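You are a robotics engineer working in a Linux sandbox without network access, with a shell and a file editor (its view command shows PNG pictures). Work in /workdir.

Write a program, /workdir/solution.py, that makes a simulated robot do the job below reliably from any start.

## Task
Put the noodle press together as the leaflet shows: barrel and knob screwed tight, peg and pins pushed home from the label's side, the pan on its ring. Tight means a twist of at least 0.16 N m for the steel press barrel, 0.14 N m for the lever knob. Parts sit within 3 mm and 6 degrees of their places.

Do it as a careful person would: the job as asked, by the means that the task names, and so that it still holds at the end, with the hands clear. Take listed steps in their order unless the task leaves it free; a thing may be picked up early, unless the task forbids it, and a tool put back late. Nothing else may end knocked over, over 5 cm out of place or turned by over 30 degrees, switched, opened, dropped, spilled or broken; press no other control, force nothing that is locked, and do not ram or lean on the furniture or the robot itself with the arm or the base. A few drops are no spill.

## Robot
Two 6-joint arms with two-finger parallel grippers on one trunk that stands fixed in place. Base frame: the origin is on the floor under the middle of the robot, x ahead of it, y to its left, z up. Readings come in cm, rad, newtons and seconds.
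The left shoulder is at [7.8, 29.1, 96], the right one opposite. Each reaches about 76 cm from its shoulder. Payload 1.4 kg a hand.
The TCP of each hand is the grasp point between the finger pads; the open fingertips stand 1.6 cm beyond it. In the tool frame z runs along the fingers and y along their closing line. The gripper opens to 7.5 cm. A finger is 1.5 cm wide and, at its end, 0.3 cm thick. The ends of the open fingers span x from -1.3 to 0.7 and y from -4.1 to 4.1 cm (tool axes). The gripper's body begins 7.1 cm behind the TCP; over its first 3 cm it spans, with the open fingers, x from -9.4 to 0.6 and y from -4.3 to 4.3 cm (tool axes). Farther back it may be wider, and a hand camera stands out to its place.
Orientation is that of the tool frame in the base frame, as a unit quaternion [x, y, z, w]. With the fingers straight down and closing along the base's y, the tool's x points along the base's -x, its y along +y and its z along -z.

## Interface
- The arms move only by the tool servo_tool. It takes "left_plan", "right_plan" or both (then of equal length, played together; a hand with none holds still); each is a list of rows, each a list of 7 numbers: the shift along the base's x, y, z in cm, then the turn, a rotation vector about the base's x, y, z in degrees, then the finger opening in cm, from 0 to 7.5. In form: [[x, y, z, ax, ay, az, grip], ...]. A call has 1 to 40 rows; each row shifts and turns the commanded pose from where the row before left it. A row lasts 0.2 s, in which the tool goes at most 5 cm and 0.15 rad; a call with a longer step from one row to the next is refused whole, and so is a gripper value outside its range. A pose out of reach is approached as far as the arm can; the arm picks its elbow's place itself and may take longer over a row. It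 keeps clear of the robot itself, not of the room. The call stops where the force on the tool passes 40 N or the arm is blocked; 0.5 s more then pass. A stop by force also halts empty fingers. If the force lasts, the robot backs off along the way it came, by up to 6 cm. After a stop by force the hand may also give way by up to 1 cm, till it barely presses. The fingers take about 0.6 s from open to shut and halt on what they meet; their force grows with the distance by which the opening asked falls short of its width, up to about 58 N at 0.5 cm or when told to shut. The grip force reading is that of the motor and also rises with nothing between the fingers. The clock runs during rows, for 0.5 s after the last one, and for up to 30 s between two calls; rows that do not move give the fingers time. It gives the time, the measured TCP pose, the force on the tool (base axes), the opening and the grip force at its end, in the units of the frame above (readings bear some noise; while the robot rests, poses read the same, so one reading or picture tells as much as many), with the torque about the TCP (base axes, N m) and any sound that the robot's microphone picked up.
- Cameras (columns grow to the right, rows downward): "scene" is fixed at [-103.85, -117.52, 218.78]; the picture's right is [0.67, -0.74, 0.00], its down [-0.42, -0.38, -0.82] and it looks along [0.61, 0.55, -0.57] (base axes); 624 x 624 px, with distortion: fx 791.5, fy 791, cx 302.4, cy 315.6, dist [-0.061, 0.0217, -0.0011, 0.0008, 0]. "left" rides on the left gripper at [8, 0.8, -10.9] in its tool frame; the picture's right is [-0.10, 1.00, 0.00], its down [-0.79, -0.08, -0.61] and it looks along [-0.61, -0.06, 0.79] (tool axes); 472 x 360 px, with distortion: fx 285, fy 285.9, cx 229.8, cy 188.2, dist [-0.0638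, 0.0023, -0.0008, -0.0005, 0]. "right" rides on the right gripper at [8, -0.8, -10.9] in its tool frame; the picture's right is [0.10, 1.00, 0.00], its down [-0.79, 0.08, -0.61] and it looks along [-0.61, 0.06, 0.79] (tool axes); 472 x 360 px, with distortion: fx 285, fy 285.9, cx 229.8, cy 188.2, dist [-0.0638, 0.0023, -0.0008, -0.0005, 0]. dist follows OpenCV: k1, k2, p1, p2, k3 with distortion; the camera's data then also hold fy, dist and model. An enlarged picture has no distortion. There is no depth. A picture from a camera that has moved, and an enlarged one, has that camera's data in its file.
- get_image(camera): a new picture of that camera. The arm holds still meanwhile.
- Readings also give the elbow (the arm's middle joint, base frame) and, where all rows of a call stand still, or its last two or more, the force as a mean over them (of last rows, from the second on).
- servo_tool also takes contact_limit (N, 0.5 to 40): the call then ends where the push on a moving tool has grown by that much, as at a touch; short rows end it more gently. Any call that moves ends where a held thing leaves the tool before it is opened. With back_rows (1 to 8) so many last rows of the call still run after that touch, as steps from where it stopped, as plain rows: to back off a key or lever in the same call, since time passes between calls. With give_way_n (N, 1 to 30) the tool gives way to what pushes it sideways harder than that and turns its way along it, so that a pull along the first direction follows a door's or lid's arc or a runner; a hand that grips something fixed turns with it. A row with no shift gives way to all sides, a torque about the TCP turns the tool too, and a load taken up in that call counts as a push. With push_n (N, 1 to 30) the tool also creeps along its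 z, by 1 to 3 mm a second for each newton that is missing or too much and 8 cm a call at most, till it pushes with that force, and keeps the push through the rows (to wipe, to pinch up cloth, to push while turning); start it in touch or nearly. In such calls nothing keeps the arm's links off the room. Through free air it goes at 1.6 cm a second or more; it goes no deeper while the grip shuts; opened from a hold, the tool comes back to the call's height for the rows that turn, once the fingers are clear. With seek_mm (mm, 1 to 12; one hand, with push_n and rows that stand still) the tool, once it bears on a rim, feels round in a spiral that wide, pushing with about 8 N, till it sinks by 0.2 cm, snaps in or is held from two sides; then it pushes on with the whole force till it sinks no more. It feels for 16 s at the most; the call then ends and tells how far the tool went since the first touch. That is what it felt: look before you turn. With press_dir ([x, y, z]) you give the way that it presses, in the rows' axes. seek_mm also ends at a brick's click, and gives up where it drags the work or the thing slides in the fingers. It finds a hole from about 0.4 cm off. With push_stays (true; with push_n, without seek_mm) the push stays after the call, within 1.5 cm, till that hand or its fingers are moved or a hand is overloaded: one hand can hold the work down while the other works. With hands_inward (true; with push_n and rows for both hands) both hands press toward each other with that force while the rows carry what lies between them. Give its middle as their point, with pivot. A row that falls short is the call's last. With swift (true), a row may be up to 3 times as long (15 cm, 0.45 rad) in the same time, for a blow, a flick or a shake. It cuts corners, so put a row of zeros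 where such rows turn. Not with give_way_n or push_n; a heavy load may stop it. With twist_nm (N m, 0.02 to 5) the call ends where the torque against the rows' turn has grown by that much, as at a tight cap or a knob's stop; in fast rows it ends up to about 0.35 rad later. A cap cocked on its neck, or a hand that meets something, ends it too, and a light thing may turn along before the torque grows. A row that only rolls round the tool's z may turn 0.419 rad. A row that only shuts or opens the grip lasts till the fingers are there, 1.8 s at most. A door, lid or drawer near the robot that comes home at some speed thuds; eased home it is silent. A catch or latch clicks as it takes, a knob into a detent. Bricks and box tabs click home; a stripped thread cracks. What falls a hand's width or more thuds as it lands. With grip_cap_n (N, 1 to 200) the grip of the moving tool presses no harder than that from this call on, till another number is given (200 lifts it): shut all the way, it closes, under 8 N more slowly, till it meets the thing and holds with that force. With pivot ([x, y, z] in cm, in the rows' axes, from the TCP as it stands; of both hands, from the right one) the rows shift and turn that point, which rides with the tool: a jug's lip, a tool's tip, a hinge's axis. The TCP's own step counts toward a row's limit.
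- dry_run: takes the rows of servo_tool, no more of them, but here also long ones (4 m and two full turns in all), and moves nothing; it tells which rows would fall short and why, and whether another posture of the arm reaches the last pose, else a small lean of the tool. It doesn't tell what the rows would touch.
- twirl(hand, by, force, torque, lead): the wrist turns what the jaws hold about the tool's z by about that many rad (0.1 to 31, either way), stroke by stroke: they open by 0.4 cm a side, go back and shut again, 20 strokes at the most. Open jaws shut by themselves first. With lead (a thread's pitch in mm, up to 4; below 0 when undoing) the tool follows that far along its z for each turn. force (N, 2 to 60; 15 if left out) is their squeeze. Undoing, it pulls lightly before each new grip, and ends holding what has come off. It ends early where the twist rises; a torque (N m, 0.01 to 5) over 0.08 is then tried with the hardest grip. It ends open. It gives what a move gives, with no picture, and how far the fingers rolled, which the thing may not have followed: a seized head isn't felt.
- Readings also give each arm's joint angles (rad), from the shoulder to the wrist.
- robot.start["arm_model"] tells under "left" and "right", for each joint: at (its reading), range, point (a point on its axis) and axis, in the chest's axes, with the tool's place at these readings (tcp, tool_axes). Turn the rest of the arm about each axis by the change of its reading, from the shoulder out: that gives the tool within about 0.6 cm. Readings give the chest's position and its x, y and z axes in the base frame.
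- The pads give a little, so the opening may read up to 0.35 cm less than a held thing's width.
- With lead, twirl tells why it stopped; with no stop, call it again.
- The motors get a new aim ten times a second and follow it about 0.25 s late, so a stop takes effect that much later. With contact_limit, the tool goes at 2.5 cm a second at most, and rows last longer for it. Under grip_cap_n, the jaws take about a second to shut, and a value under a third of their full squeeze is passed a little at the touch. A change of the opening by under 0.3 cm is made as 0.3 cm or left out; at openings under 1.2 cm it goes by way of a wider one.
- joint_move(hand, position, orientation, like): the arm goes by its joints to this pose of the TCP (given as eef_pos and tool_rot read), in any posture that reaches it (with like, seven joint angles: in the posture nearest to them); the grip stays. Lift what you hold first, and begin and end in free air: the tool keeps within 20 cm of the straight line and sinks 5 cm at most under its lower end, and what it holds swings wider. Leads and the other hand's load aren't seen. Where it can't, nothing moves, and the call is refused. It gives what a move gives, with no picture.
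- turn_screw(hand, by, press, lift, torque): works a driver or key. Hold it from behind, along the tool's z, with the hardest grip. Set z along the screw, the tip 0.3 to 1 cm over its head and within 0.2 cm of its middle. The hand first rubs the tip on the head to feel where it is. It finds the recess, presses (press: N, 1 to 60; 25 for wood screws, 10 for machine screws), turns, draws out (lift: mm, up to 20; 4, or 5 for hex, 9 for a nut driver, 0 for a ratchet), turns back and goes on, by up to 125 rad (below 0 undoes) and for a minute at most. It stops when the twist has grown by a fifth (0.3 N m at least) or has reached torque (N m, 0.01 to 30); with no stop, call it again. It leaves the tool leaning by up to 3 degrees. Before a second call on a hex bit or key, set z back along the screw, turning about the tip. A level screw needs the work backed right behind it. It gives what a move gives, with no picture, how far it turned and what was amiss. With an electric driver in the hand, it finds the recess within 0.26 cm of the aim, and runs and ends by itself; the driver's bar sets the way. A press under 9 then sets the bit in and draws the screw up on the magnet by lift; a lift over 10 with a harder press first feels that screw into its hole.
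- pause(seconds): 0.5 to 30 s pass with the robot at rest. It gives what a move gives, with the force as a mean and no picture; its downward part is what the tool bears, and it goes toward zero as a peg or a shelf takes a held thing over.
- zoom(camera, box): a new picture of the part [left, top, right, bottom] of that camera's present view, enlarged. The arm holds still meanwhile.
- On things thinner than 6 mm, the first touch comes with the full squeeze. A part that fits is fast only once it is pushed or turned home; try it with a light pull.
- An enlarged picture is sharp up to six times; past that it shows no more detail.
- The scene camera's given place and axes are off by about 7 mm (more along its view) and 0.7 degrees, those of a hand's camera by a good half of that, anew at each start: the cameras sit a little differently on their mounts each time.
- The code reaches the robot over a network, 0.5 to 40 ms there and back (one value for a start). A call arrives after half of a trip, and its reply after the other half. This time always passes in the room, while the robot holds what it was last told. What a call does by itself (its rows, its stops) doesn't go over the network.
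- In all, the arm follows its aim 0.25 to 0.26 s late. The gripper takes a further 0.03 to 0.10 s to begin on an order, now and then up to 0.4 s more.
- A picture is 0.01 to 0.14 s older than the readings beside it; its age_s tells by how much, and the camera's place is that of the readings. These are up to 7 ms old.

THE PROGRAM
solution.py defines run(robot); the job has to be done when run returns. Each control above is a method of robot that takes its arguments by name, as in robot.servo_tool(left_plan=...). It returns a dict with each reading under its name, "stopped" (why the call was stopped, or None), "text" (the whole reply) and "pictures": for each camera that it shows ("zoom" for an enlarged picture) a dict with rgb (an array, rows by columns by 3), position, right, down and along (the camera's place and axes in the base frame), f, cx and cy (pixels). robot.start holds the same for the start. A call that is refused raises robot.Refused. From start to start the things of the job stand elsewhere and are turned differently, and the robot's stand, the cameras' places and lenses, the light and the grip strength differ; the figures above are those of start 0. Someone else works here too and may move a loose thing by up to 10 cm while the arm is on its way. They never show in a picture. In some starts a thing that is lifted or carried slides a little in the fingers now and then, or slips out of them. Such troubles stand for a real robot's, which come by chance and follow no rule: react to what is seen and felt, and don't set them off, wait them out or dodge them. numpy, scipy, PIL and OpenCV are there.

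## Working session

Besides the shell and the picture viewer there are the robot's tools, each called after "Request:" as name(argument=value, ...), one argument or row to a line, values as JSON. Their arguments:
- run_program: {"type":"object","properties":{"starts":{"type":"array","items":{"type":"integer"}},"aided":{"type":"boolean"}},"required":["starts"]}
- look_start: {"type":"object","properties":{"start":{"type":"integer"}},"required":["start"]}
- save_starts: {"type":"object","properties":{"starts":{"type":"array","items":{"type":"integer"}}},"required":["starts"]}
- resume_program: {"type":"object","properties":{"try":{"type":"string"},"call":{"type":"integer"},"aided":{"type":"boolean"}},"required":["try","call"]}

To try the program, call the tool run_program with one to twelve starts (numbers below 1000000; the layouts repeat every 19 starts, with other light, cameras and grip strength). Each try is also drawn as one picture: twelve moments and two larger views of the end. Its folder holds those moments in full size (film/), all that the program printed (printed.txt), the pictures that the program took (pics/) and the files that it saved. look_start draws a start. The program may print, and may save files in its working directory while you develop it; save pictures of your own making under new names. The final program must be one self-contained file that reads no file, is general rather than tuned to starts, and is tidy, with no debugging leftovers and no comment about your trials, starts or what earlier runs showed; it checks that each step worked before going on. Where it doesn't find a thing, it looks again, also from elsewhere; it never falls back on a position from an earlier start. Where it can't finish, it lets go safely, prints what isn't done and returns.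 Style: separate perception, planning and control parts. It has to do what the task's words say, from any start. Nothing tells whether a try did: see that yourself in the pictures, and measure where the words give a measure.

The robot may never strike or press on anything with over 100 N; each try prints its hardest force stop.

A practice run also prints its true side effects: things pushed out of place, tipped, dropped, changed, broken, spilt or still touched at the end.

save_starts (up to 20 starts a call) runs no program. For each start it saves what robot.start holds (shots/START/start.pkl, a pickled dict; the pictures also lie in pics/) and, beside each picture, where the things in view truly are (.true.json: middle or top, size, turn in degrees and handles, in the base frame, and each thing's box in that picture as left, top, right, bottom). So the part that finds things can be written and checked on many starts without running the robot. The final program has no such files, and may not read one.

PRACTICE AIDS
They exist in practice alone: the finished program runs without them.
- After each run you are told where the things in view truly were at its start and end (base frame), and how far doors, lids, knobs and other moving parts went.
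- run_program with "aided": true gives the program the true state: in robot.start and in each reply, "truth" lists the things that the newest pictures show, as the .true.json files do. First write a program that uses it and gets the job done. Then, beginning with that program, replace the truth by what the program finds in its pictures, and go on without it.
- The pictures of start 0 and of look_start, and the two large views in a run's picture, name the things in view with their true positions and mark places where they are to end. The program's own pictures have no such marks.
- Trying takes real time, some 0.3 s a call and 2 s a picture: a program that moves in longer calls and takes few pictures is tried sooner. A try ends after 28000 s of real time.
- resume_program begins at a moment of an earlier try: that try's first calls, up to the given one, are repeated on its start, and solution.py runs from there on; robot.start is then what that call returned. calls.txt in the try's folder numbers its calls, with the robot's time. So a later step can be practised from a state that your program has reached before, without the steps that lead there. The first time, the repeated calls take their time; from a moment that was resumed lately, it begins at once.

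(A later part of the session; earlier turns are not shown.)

```bash
cd /workdir && cat src/e_plan.py
```

```text
# ======================================================================================
# Planning 1: clearance and paths
# ======================================================================================

TRUNK = (Shape().box(-12, 17, -46, 46, 76, 86, edges=False).box(-8, 5, -6, 6, 60, 150, edges=False)
         .box(0, 12.5, 24, 36, 85, 97, edges=False).box(0, 12.5, -36, -24, 85, 97, edges=False)
         .box(-9, 12, -13, 13, 142, 162, edges=False))
FINE, FREE = 0.1, 2.0
ROOM = 0.07


class Stuck(Exception):
    """A step that did not work out."""


class Halted(Stuck):
    """A move that the robot ended early."""


class Space:
    """The clearance of one arm, and of what it carries, from everything else."""

    def __init__(self, arm, solids, other, width, load=None):
        self.hand, self.calibration, self.other, self.width = arm.hand, arm.calibration, other, width
        self.solids = [(shape, inv(pose), apply(pose, shape.middle), pad) for shape, pose, pad in solids]
        self.riding = hand_balls(width)
        self.riding[-len(HAND_BALLS):, 3] += 0.4
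        self.outer = len(self.riding) - 2
        if load is not None:
            self.riding = np.vstack([self.riding, np.c_[load, np.zeros(len(load))]])

    def joints(self, tools):
        return self.calibration.inverse(tools)

    def room(self, q):
        return joint_room(q - self.calibration.offsets.value)

    def gaps(self, q, bench=True):
        """The least gap for each set of joint angles; gaps over 4 cm count as 4."""
        flat = np.reshape(q, (-1, 6))
        gaps = [self._gaps(flat[i:i + 400], bench) for i in range(0, len(flat), 400)]
        return np.concatenate(gaps + [np.zeros(0)]).reshape(np.shape(q)[:-1])

    def _gaps(self, q, bench):
        centres, radii = self.calibration.balls(q, self.riding)
        riders = len(self.riding)
        own = norm(centres[:, self.outer:riders, None] - centres[:, None, riders + 3:]) - radii[riders + 3:]
        least = np.minimum((own - radii[self.outer:riders, None]).min((1, 2)) + 1.0, 4.0)
        centres, radii = centres[:, :-3], radii[:-3] + 0.8 * (np.arange(len(radii) - 3) >= riders)
        gaps = centres[..., 2] - radii - BENCH if bench else np.full(centres.shape[:2], 4.0)
        squares = (centres ** 2).sum(-1)
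        for shape, back, middle, pad in self.solids:
            near = squares - 2 * centres @ middle + middle @ middle < (shape.radius + radii + pad + 4) ** 2
            if near.any():
                found = shape.distance(apply(back, centres[near])) - radii[np.nonzero(near)[1]] - pad
                gaps[near] = np.minimum(gaps[near], found)
        if self.other is not None:
            balls, sizes = self.other
            apart = np.sqrt(np.maximum(squares[..., None] - 2 * centres @ balls.T + (balls ** 2).sum(1), 0))
            gaps = np.minimum(gaps, (apart - sizes).min(-1) - radii - 0.6)
        return np.minimum(gaps.min(1), least)


def straight(a, b, step=0.035):
    return np.linspace(a, b, 2 + int(np.abs(b - a).max() / step))


def find_path(space, start, goal, margin=FREE, tries=500):
    """Corner points of a free path in joint space: two trees grow till they meet."""
    ends = np.array([start, goal])
    end_gaps, end_room = space.gaps(ends) - 0.15, np.minimum(space.room(ends), 0.03) - 1e-6

    def free_part(a, b):
        q = straight(a, b)
        away = np.abs(q[:, None] - ends).max(-1)
        need = np.minimum((end_gaps + 7 * np.maximum(away - 0.04, 0)).min(1), margin)
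        bad = (space.gaps(q) < need) | (space.room(q) < end_room.min())
        return q[:bad.argmax()] if bad.any() else q

    def is_free(a, b):
        return len(free_part(a, b)) == len(straight(a, b))

    if not end_gaps[1] > -0.5:
        raise Stuck("no room for the %s arm" % space.hand)
    if is_free(start, goal):
        return [start, goal]
    random = np.random.default_rng(1)
    trees = [[[start]], [[goal]]]
    for tree, end in zip(trees, ends):
        tool = space.calibration.forward(end)
        for way in (Z, -tool[:3, 2], (Z - tool[:3, 2]) / 2):
            branch = [end]
            for q in space.joints(np.array([moved(tool, d * way) for d in (3, 6, 10, 14, 18)])):
                if np.isnan(q).any() or not is_free(branch[-1], q):
                    break
                branch = branch + [q]
                tree.append(branch)
    for i in range(tries):
        near, far = (tree[random.integers(len(tree))][-1] for tree in trees[::1 - 2 * (i % 2)])
        target = near + random.uniform(-0.2, 0.6) * (far - near)
        target = target + (0, -0.2, -0.1, 0.1, 0, 0) + random.normal(size=6) * (0.08 + 0.08 * (i // 2 % 7))
        target = np.clip(target, JOINT_LOW + 0.15, JOINT_HIGH - 0.15)
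        for tree in trees[::1 - 2 * (i % 2)]:
            branch = min(tree, key=lambda b: norm(b[-1] - target))
            part = free_part(branch[-1], target)
            if len(part) < 3:
                break
            target = part[-1]
            tree.append(branch + [target])
        if norm(trees[0][-1][-1] - trees[1][-1][-1]) < 1e-9:
            path = trees[0][-1] + trees[1][-1][-2::-1]
            for _ in range(2):
                dense = [start] + [q for a, b in zip(path, path[1:]) for q in np.linspace(a, b, 4)[1:]]
                path, at = [start], 0
                while at < len(dense) - 1:
                    at = next((k for k in range(len(dense) - 1, at + 1, -1) if is_free(dense[at], dense[k])), at + 1)
                    path.append(dense[at])
            return path
    raise Stuck("no free path for the %s arm" % space.hand)


def backed(tools, distance):
    return moved(tools, -distance * tools[..., :3, 2])


def bench_gaps(tools, width):
    """How far the hand stays above the bench."""
    balls = hand_balls(2.0)
    lowest = ((balls[:, :3] @ tools[..., 2, :3, None])[..., 0] - balls[:, 3]).min(-1)
    return tools[..., 2, 3] + lowest - np.abs(tools[..., 2, 1]) * (width - 2.0) / 2 - BENCH


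def way_costs(space, ways, leeway=0.0):
    """Costs of ways (n x k tool poses); infinite where one is out of reach or not clear."""
    q = space.joints(ways)
    room = space.room(q).min(1) + min(0.15 * leeway, 0.05)
    good = (room > ROOM) & (np.abs(np.diff(np.nan_to_num(q), axis=1)).max((1, 2), initial=0) < 0.9)
    good &= bench_gaps(ways, space.width).min(1) + leeway > FINE
    costs = np.full(len(ways), np.inf)
    gaps = space.gaps(q[good], False).min(1, initial=4.0) + leeway
    costs[good] = np.where(gaps > FINE, 0.5 / (np.maximum(gaps, 0) + 0.4) + 0.15 / np.minimum(room[good], 0.4), np.inf)
    return costs


# ======================================================================================
# Planning 2: grasps, and the ways of the parts into the press (in the stand's frame)
# ======================================================================================

def around(count):
    return [np.array([np.cos(a), np.sin(a), 0.0]) for a in np.arange(count) * np.pi / count]


def rim_holds():
    return [(5.05 * side * u + 3.2 * Z, u, 0.3, 9.0, 3.0) for u in around(6) for side in (1, -1)]


# Holds: the point between the pads, the closing line, the width there, how far the fingers
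# may reach below that point, and a cost.
HOLDS = {
    "stand": [((-9.5, 0, 17.0), Y, 1.8, 9.0, 0.0), ((-9.72, 0, 17.0), X, 3.55, 9.0, 2.0)],
    "die": [((0, 0, z), u, 4.8, dip, cost) for u in around(6)[1::2] for z, dip, cost in ((1.4, 0.4, 0.5), (0.9, 0.6, 0.0))],
    "barrel": [((0, 0, 3.5), u, 4.58, 9.0, 0.0) for u in around(12)],
    "plunger": [((0, 0, 9.0), Y, 3.5, 9.0, 0.0)] + [((0, 0, z), u, 3.5, 9.0, 0.5) for u in around(8) for z in (4.0, 6.0)],
    "upright": [((0, 0, 16.0), Y, 1.6, 0.9, 0.3), ((0, 0, 14.0), Y, 1.6, 9.0, 0.0), ((0, 0, 10.0), Y, 1.6, 9.0, 0.2),
                ((0, 0, 13.6), X, 4.0, 9.0, 0.3), ((0, 0, 10.0), X, 4.0, 9.0, 0.5)],
    "lever": [((x, 0, 1.4), Y, 1.8, 1.0, cost) for x, cost in ((-1.2, 0.0), (-3.3, 0.2), (-5.0, 0.7), (4.0, 1.0))],
    "head": [((0, 0, 1.0), X, 4.2, 0.7, 0.0)] + [((0, y, 1.0), X, 4.2, 0.7, 0.6) for y in (-2.0, 2.0)],
    "knob": [((0, 0, 2.4), u, 3.2, 9.0, 0.0) for u in around(12)],
    "pan": [((0, y, 3.3), X, 1.4, 1.0, cost) for y, cost in ((-7.0, 0.0), (-8.5, 0.3), (-10.0, 0.8))] + rim_holds(),
    "pin": [((0, y, 0), X, 1.6, 0.55, cost) for y, cost in ((-1.1, 0.0), (-1.6, 0.2))],
    "peg": [((0, y, 0), X, 1.6, 0.55, cost) for y, cost in ((-1.1, 0.0), (-1.6, 0.2))],
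}
PRESS_POINTS = {"lever": (10.0, 0, 1), "pan": (0, -6.5, 3.3), "die": (1.9, 0, 1)}


class Grasps:
    """All grasps of a kind of part: tool poses in its frame, widths and costs.

    Bold grasps are more finely spaced, and on narrow holds the hand may lean sideways."""

    def __init__(self, kind, down, bold):
        found = []
        for (point, closing, width, dip, cost), tilt, side in itertools.product(
                HOLDS[kind], np.arange(-180, 180, 10 / 3 if bold else 10) * DEG, (1, -1)):
            z = turn(closing, tilt)[:3, :3] @ -Z
            axes = np.array([np.cross(side * closing, z), side * closing, z]).T
            low = down @ axes
            if low[2] > -0.1 and abs(low[1]) < 0.2:
                middle, corner = np.array([0, 0, 0.4]), np.array([0.8 * np.clip(3 * low[0], -1, 1), 0, 1.6])
                excess = 0.8 * abs(low[0]) + 1.2 * low[2] - dip
                contact = middle + (corner - middle) * max(excess, 0) / max((corner - middle) @ low, 0.1)
                pose = frame(axes, -axes @ contact)
                balls = hand_balls(width)[-len(HAND_BALLS) if width < 1 else 0:]
                centres = apply(shift(*point) @ pose, balls[:, :3] - np.reshape((0, 1.5, 3), (3, 1, 1)) * Z)
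                if (SHAPES[kind].distance(centres) - balls[:, 3]).min() > -0.2:
                    for lean in (0, -10, 10, -20, 20)[:1 + 2 * bold * ((1 < width < 2) + (kind in DRIVEN))]:
                        leaning = shift(*point) @ turn(unit(np.cross(closing, down)), lean * DEG) @ pose
                        found.append((leaning, width, cost + 0.5 * (1 - low[2]) + 0.1 * abs(lean)))
        self.poses, self.widths, self.costs = (np.array(a) for a in zip(*found))


def opening(width):
    return min(width + 2.2, 7.5)


SYMMETRY = {"die": turns(Z, 6), "barrel": turns(Z, 24), "knob": turns(Z, 24), "plunger": turns(Z, 2),
            "upright": turns(Z, 2), "head": turns(Z, 2), "pin": turns(Y, 12), "peg": turns(Y, 12),
            "lever": turns(Z, 1), "pan": turns(Z, 1)}


class Step:
    """A part's way into the press: it waits at the first pose, hovers, enters, and ends at the last.

    The guides are the parts that it enters; an opener is a stage of the way that comes before."""

    def __init__(self, name, kind, seat, entry, guides=(), hover=0.45, aside=(0, 0, 0), tip=(0, 0, 0), opener=None):
        self.name, self.kind, self.guides, self.tip = name, kind, guides, np.array(tip, float)
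        self.seat, self.depth = shift(*seat), norm(entry)
        self.inward = -np.array(entry) / self.depth
        self.way = np.array([moved(self.seat, offset) for offset in
                             (entry - 2.2 * self.inward + aside, entry - hover * self.inward, np.divide(entry, 2), 0.0)])
        self.stages = [opener, self] if opener else [self]
        self.route = np.concatenate([opener.way[:3], self.way[1:]]) if opener else self.way

    def liking(self, grasps, widths):
        """Extra costs of grasps for this step."""
        if self.kind in SCREWED:
            return np.where(grasps[:, 2, 2] < -0.999, 0.0, np.inf)
        return np.where(widths < 1, np.inf, 0.0) + (self.kind in DRIVEN) * 1.5 * (1 - grasps[:, 1, 2])


SCREWED, DRIVEN = ("barrel", "knob"), ("peg", "pin")
UPRIGHTS = ["first upright", "second upright"]
STEPS = [
    Step("die", "die", (4, 0, 10.6), (0, 0, 0.8)),
    Step("barrel", "barrel", (4, 0, 12.3), (0, 0, 0.8), hover=1.0),
    Step("plunger", "plunger", (4, 0, 10.9), (0, 0, 6.4)),
    Step("first upright", "upright", (-9.5, 1.8, 8.4), (0, 0, 3.0), aside=(0, 1.8, -0.7)),
    Step("second upright", "upright", (-9.5, -1.8, 8.4), (0, 0, 3.0), aside=(0, -1.8, -0.7)),
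    Step("peg", "peg", (-9.5, -4.0, 9.9), (0, -8.4, 0), tip=(0, 8.4, 0)),
    Step("lever", "lever", (3.25, 0, 18.4), (0, 0, 2.6), ["plunger"], tip=(0.75, 0, 0),
         opener=Step("lever's end", "lever", (3.25, 0, 22.0), (0, 0, 3.4), UPRIGHTS, tip=(-12.4, 0, 0))),
    Step("pivot pin", "pin", (-9.5, -2.6, 19.7), (0, -5.6, 0), ["second upright"], tip=(0, 5.6, 0)),
    Step("fork pin", "pin", (4.0, -1.75, 19.7), (0, -5.6, 0), ["plunger"], tip=(0, 5.6, 0)),
    Step("head block", "head", (-9.5, 0, 23.4), (0, 0, 2.0), UPRIGHTS),
    Step("knob", "knob", (15.7, 0, 20.0), (0, 0, 1.0), ["lever"], hover=1.0),
    Step("pan", "pan", (4, 0, 1.4), (0, 0, 0.3), aside=(0, -11.0, -1.7)),
]

# Where the other hand backs the press against a peg or pin: the face's y, the fingers' opening
# and the turns of their closing line about the pin, from upright, in degrees.
BACKINGS = {"peg": (4.0, 2.4, np.arange(0, 360, 15)), "pivot pin": (2.6, 2.4, np.arange(0, 360, 15)),
            "fork pin": (0.9, 4.6, (75, 90, 105, 255, 270, 285))}


# ======================================================================================
# Planning 3: views, transfers and the moving of the stand
# ======================================================================================

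WORK_POSE = np.array([42.0, 24.0, -160 * DEG])
PARKED = np.array([-0.95, 0.0, 1.65, 1.3, 1.57, 0.0])


def bench_ways(tools):
    """Tool poses of a pick from the bench: waiting, nearing, gripping, lifted."""
    return np.stack([backed(tools, 5.5), backed(tools, 2.5), tools, moved(tools, 3.5 * Z)], -3)


def basis(first, hint):
    first = first / norm(first)[:, None]
    second = np.cross(first, hint)
    second /= norm(second)[:, None]
    return np.stack([first, second, np.cross(first, second)], -1)


def footprint_gaps(places, points):
    """Distances from points to the stand's base for rows of (x, y, yaw)."""
    d = points[None, :, :2] - places[:, None, :2]
    c, s = np.cos(places[:, 2:]), np.sin(places[:, 2:])
    local = np.stack([d[..., 0] * c + d[..., 1] * s, d[..., 1] * c - d[..., 0] * s], -1)
    return norm(np.maximum(np.abs(local) - (15, 7.5), 0))


def place_of(pose):
    return np.r_[pose[:2, 3], yaw_of(pose)]


def bench_poses(places):
    poses = np.tile(np.eye(4), (len(places), 1, 1))
    c, s = np.cos(places[:, 2]), np.sin(places[:, 2])
    poses[:, 0, 0], poses[:, 0, 1], poses[:, 1, 0], poses[:, 1, 1] = c, -s, s, c
    poses[:, :2, 3], poses[:, 2, 3] = places[:, :2], BENCH
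    return poses


def sliding_wrenches(poses, points):
    """The forces (N), and torques (N m) about the given points, that slide the stand through its poses."""
    feet = np.array([apply(pose, at_height(oblong(-15, 15, -7.5, 7.5), 0)) for pose in poses])
    forces = 1.0 * unit(np.gradient(feet, axis=0) * (1, 1, 0) + 1e-9)
    return np.hstack([forces.sum(1), np.cross(feet - points[:, None], forces).sum(1) * (0, 0, 0.01)])
< truncated lines 303-438 >
...      for spin, tilt in itertools.product(np.array(spins) * DEG, np.arange(-50, 51, 10) * DEG):
            touch = np.array([0.8 * np.clip(-6 * tilt, -1, 1), 0, 1.6])
            options.append((stand @ far @ turn(Y, spin) @ turn(X, np.pi / 2) @ turn(Y, tilt) @ shift(*-touch), touch))
        tools, inward = np.array([tool for tool, _ in options]), stand[:3, :3] @ step.inward
        space = self.space(arm, width, other=other)
        costs = way_costs(space, np.stack([moved(tools, d * inward) for d in (4.0, 2.0, 0.7)], 1))
        pusher = apply(self.partner(arm).calibration.forward(other[-1]), HAND_BALLS[:, :3])
        for i in np.flatnonzero(np.isfinite(costs)):
            levers = jacobian(arm.hand, space.joints(tools[i]), options[i][1])[:3].T @ inward
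            costs[i] += 0.1 * norm(levers[3:]) + 10 / (norm(apply(tools[i], HAND_BALLS[:, :3])[:, None] - pusher).min() - 3)
        if not np.isfinite(costs.min()):
            raise Stuck("no room to back the press")
        return options[costs.argmin()]

    def direct(self, body, step):
        """The best way to take a part from where it lies straight into the press, or None."""
        best, grasps = None, self.grasps(body.kind, body.pose())
        for arm in self.arms.values():
            costs = self.pick_costs(arm, body, grasps) + step.liking(grasps.poses, grasps.widths)
            few = np.argsort(costs)[:min(np.isfinite(costs).sum(), 1200 // len(SYMMETRY[step.kind]))]
            if len(few):
                costs = costs[few] + self.seat_costs(arm, step, body, grasps.poses[few], grasps.widths[few],
                                                     self.room.stand.pose()).min(1)
                i = few[costs.argmin()]
                if costs.min() < (best.cost if best else np.inf):
                    best = Transfer(body, arm, grasps.poses[i], grasps.widths[i], costs.min())
        return best

    def blockers(self, body):
        """The loose parts that lie in the way of the best grasp of a part."""
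        grasps = self.grasps(body.kind, body.pose(), bold=True)
        near = [b for b in self.room.loose() if b is not body and norm(b.middle() - body.middle()) < 18 + b.shape.radius]
        ways, options = bench_ways(body.pose() @ grasps.poses), []
        for arm in self.arms.values():
            costs = grasps.costs + self.costs(arm, ways, grasps.widths, [body] + near)
            few = np.argsort(costs)[:min(np.isfinite(costs).sum(), 60)]
            hits = {b: np.isinf(self.costs(arm, ways[few], grasps.widths[few], [body] + [o for o in near if o is not b]))
                    for b in near}
            for k, i in enumerate(few):
                blocking = [b for b in near if hits[b][k]]
                options.append((costs[i] + 3 * len(blocking), blocking))
        return min(options, key=lambda o: o[0], default=(0, []))[1]

    def spots(self, body, keep_out, shunned):
        """Free poses for a part on the bench, and a cost for each."""
        count = {"barrel": 1, "knob": 1, "die": 2, "pan": 16, "lever": 16, "pin": 16, "peg": 16}.get(body.kind, 8)
        period = {"die": np.pi / 3, "plunger": np.pi, "upright": np.pi, "head": np.pi}.get(body.kind, 2 * np.pi)
        grid = self.room.bench[self.random.permutation(len(self.room.bench))[:3000 // max(count, 4)]]
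        places = np.array([(*xy, k * period / count) for xy in grid for k in range(count)])
        poses = bench_poses(places) @ rest_poses(body.kind)[0] @ shift(*-body.shape.middle[:2], 0)
        skin = body.shape.skin[np.unique(np.round(body.shape.skin[:, :2] / 1.5), axis=0, return_index=True)[1]]
        points = skin @ np.swapaxes(poses[:, :3, :3], 1, 2) + poses[:, None, :3, 3]
        taken = [apply(b.pose(), b.shape.skin)[:, :2] for b in self.room.bodies if b is not body]
        gaps = cKDTree(np.vstack(taken + [self.room.off_bench])).query(points[..., :2], distance_upper_bound=8)[0].min(1)
        good = np.flatnonzero(gaps > 2.8)
        room = footprint_gaps(keep_out, points[good].reshape(-1, 3)).min(0).reshape(len(good), -1).min(1, initial=9)
        for other in shunned:
            room[norm(points[good, :, :2] - other.middle()[:2]).min(1, initial=99) < 12] = 0
        good, room = good[room > 3.0], room[room > 3.0]
        return poses[good], 3 / np.minimum(gaps[good], 8) + 3 / room

    def relay(self, body, step, keep_out, shunned=(), leeway=0.0):
        """The best way to put a part down elsewhere, so that it can go into the press from there."""
        spots, spot_costs = self.spots(body, keep_out, shunned)
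        if not len(spots):
            return None

        def prospects(arm, poses, widths, costs, leeway):
            costs = np.where(bench_gaps(spots[0] @ poses, 2.0) + leeway > FINE, costs, np.inf)
            few = np.argsort(costs)[:min(np.isfinite(costs).sum(), 40)]
            space = self.space(arm, 0)
            room = space.room(space.joints(bench_ways(spots[:, None] @ poses[few])[..., (0, 2, 3), :, :])).min(-1)
            rough = np.where(room > ROOM, costs[few] + 0.15 / np.clip(room, ROOM, 0.4), np.inf)
            return arm, poses[few], widths[few], costs[few], leeway, rough

        def checked(planner, arms, spot):
            options = [(np.inf, None, None, None)]
            for arm, poses, widths, costs, leeway, rough in arms:
                top = np.argsort(rough[spot])[:min(np.isfinite(rough[spot]).sum(), 8)]
                found = planner.costs(arm, bench_ways(spots[spot] @ poses[top]), widths[top], [body], leeway=leeway)
                options += [(cost, arm, poses[i], widths[i]) for cost, i in zip(costs[top] + found, top)]
            return min(options, key=lambda o: o[0])

        arms = self.arms.values()
        if isinstance(body.carrier, Arm):
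            puts = [prospects(body.carrier, inv(body.local())[None], np.array([body.carrier.held_width]), np.zeros(1), 0.6)]
        else:
            now = self.grasps(body.kind, body.pose(), leeway > 0)
            puts = [prospects(a, now.poses, now.widths, self.pick_costs(a, body, now, leeway), leeway) for a in arms]
        later, future = self.grasps(body.kind, np.eye(4)), self.future(step, self.room.loose())
        takes = [prospects(a, later.poses, later.widths, self.work_costs(a, step), 0.0) for a in arms]
        put, take = (np.min([p[-1].min(1, initial=np.inf) for p in side], 0) for side in (puts, takes))
        idle = 30 + norm(spots[:, :2, 3] - (38, 10)) / 4
        rough, best = spot_costs + put + np.minimum(take, idle), None
        for spot in np.argsort(rough)[:min(np.isfinite(rough).sum(), 60)]:
            if best and best.cost < rough[spot] + 0.4:
                break
            cost, arm, grasp, width = checked(self, puts, spot)
            cost += spot_costs[spot] + min(checked(future, takes, spot)[0], idle[spot])
            if cost < (best.cost if best else np.inf):
                best = Transfer(body, arm, grasp, width, cost, spots[spot])
        return best

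    def slide(self, body):
        """An arm, its tool's poses and its point of touch to draw a low part nearer by pressing on its top."""
        pose = body.pose()
        column = apply(pose, PRESS_POINTS.get(body.kind, body.shape.middle)) + np.outer(np.arange(-3, 6, 0.05), Z)
        top = column[body.shape.distance(apply(inv(pose), column)) < 0][-1]
        if top[2] > BENCH + 4.3 or body.kind in SCREWED + DRIVEN:
            return None
        skin = apply(pose, body.shape.skin)[:, :2]
        others = [apply(b.pose(), b.shape.skin)[:, :2] for b in self.room.bodies if b is not body]
        taken, options = cKDTree(np.vstack(others)), []
        for arm in self.arms.values():
            bearing, space = np.arctan2(*(top - arm_base(arm.hand))[1::-1]), self.space(arm, 0, [body])
            touch = np.array([-0.75, 0, 1.6])
            tools = np.array([shift(*top) @ turn(Z, bearing + yaw * DEG) @ turn(Y, (180 - tilt) * DEG) @ shift(*-touch)
                              for yaw in range(-30, 31, 10) for tilt in range(10, 52, 4)])
            for aside, length in itertools.product(range(-60, 61, 20), (4, 7, 10, 13)):
                pull = -length * turn(Z, bearing + aside * DEG)[:3, 0]
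                gap = taken.query(skin + np.linspace(0.2, 1, 8)[:, None, None] * pull[:2])[0].min()
                ways = np.stack([moved(tools, d) for d in (3 * Z, 0 * Z, pull / 2, pull, pull + 3 * Z)], 1)
                costs = way_costs(space, ways, 0.2) + 3 / (min(gap, 3) + 0.2) - 0.3 * length * np.cos(aside * DEG)
                options.append((costs.min(), arm, ways[costs.argmin()], touch))
        best = min(options, key=lambda o: o[0])
        return best[1:] if np.isfinite(best[0]) else None

    def work_pose(self):
        """Where the stand will be for the steps to come."""
        return self.room.stand.pose() if self.stand_is_placed() else on_bench(*WORK_POSE)

    def stand_is_placed(self):
        off, slack = place_of(self.room.stand.pose()) - WORK_POSE, 2 if self.room.seated else 1
        return UPRIGHTS[0] in self.room.seated or norm(off[:2]) < 2 * slack and abs(wrap(off[2])) < 6 * DEG * slack

    def future(self, step, parts=()):
        """A planner for the time of a step: the press as it will then stand, the fixtures and some loose parts."""
        room, stand = Room(), self.work_pose()
        earlier = [(s.kind, stand @ s.seat) for s in STEPS[:STEPS.index(step)]]
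        room.obstacles = self.room.obstacles + [(SHAPES[kind], pose, 0.0) for kind, pose in [("stand", stand)] + earlier]
        room.bodies, room.missing = [b for b in self.room.bodies if b.kind in FIXTURES or b in parts], []
        return Planner(room, self.arms)

    def work_costs(self, arm, step):
        """What each grasp will cost at the press."""
        grasps = self.grasps(step.kind, np.eye(4))
        costs = grasps.costs + step.liking(grasps.poses, grasps.widths)
        few = np.flatnonzero(np.isfinite(costs))
        costs[few] += self.future(step).seat_costs(arm, step, None, grasps.poses[few], grasps.widths[few],
                                                   self.work_pose()).min(1)
        return costs

    def shadowed(self):
        """The parts that can be taken now but will be out of reach behind the press."""
        found = []
        for body in self.room.loose():
            future = self.future([s for s in STEPS if s.kind == body.kind][-1])
            grasps = self.grasps(body.kind, body.pose())
            now, later = (sum(np.isfinite(p.pick_costs(arm, body, grasps)).sum() for arm in self.arms.values())
                          for p in (self, future))
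            found += [body] * bool(now and later < min(now, 2))
        return found

    def strokes(self, places, first_only=False):
        """Split a route of the stand into stretches, each within reach of one grasp."""
        grasps = self.grasps("stand", np.eye(4))
        balls = hand_balls(6.0)
        usable = [i for i, grasp in enumerate(grasps.poses) if grasp[2, 2] < -0.6 and all(
            (b.shape.distance(apply(inv(b.local()) @ grasp, balls[:, :3])) > balls[:, 3] + 1).all()
            for b in self.room.seated.values())]
        tools = bench_poses(places)[:, None] @ grasps.poses[usable]
        options = []
        for arm in self.arms.values():
            space = self.space(arm, 0)
            q = space.joints(tools)
            fits = space.room(q) > 0.13
            ends = fits & (space.room(space.joints(backed(tools, 5.5))) > ROOM)
            options += [(arm, i, fits[:, k], ends[:, k]) for k, i in enumerate(usable) if ends[:, k].any()]
        strokes, at = [], 0
        while at < len(places) - 1:
            reach = []
            for arm, i, fits, ends in options:
                run = np.flatnonzero(np.cumprod(fits[at:]) * ends[at:] * ends[at])
                run = run[run <= 7] if grasps.widths[i] > 3 else run
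                if len(run) and run[-1] > 0:
                    reach.append((run[-1] - 6 * grasps.costs[i], at + run[-1], arm, i))
            for _, end, arm, i in sorted(reach, key=lambda r: -r[0]):
                way = bench_poses(places[at:end + 1]) @ grasps.poses[i]
                way = np.concatenate([backed(way[:1], 5.5), way, backed(way[-1:], 5.5)])
                press = [self.room.stand, *self.room.seated.values()]
                space = self.space(arm, opening(grasps.widths[i]), press + self.room.loose() * (not first_only))
                if space.gaps(space.joints(way)).min() > 0.8:
                    strokes.append((Transfer(self.room.stand, arm, grasps.poses[i], grasps.widths[i], 0), places[at:end + 1]))
                    break
            else:
                return None
            at = len(places) if first_only else end
        return strokes

    def stand_route(self):
        """The cheapest route of the stand to its working pose, and the parts that lie in its way."""
        start = place_of(self.room.stand.pose())
        fixed = np.vstack([apply(b.pose(), b.shape.skin)[:, :2] for b in self.room.bodies if b.kind in FIXTURES])
        edge = cKDTree(self.room.off_bench)
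        fixed = fixed[norm(fixed - (46, 22)) < 38]
        fixed = fixed[np.unique(np.round(fixed / 1.5), axis=0, return_index=True)[1]]
        parts = {b: apply(b.pose(), b.shape.skin[::3]) for b in self.room.loose()}
        berth = min(2.0, footprint_gaps(start[None], fixed).min(initial=9) - 0.3)
        swing = wrap(WORK_POSE[2] - start[2])
        routes = []
        for _ in range(400):
            end = np.r_[WORK_POSE[:2], start[2] + (swing if self.random.random() < 0.8 else swing - np.sign(swing) * 2 * np.pi)]
            shares = np.sort(self.random.uniform(-0.3, 1.3, (2, 3)).clip(0, 1), 0)
            aside = np.r_[self.random.normal(size=2) * self.random.uniform(0, 7), 0]
            corners = np.vstack([start, start + shares * (end - start) + aside, end])
            lengths = norm(np.diff(corners, axis=0) * (1, 1, 15))
            places = np.vstack([start] + [np.linspace(a, b, 2 + int(n / 1.5))[1:]
                                          for a, b, n in zip(corners, corners[1:], lengths)])
            if footprint_gaps(places, fixed).min(initial=9) > berth and edge.query(places[:, :2])[0].min() > 10:
                gaps = {b: footprint_gaps(places, points).min(1) for b, points in parts.items()}
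                blocking = [b for b, g in gaps.items() if g.min() < min(2.5 + (b.kind == "upright"), g[0] - 0.2)]
                routes.append((len(blocking) + lengths.sum() / 25, places, blocking))
        best = None
        for cost, places, blocking in sorted(routes, key=lambda r: r[0])[:40]:
            if best is None or cost + 0.7 < best[0]:
                strokes = self.strokes(places)
                if strokes and (best is None or cost + 0.7 * len(strokes) < best[0]):
                    best = cost + 0.7 * len(strokes), places, blocking
        if best is None:
            raise Stuck("no route for the stand")
        return best[1:]
```

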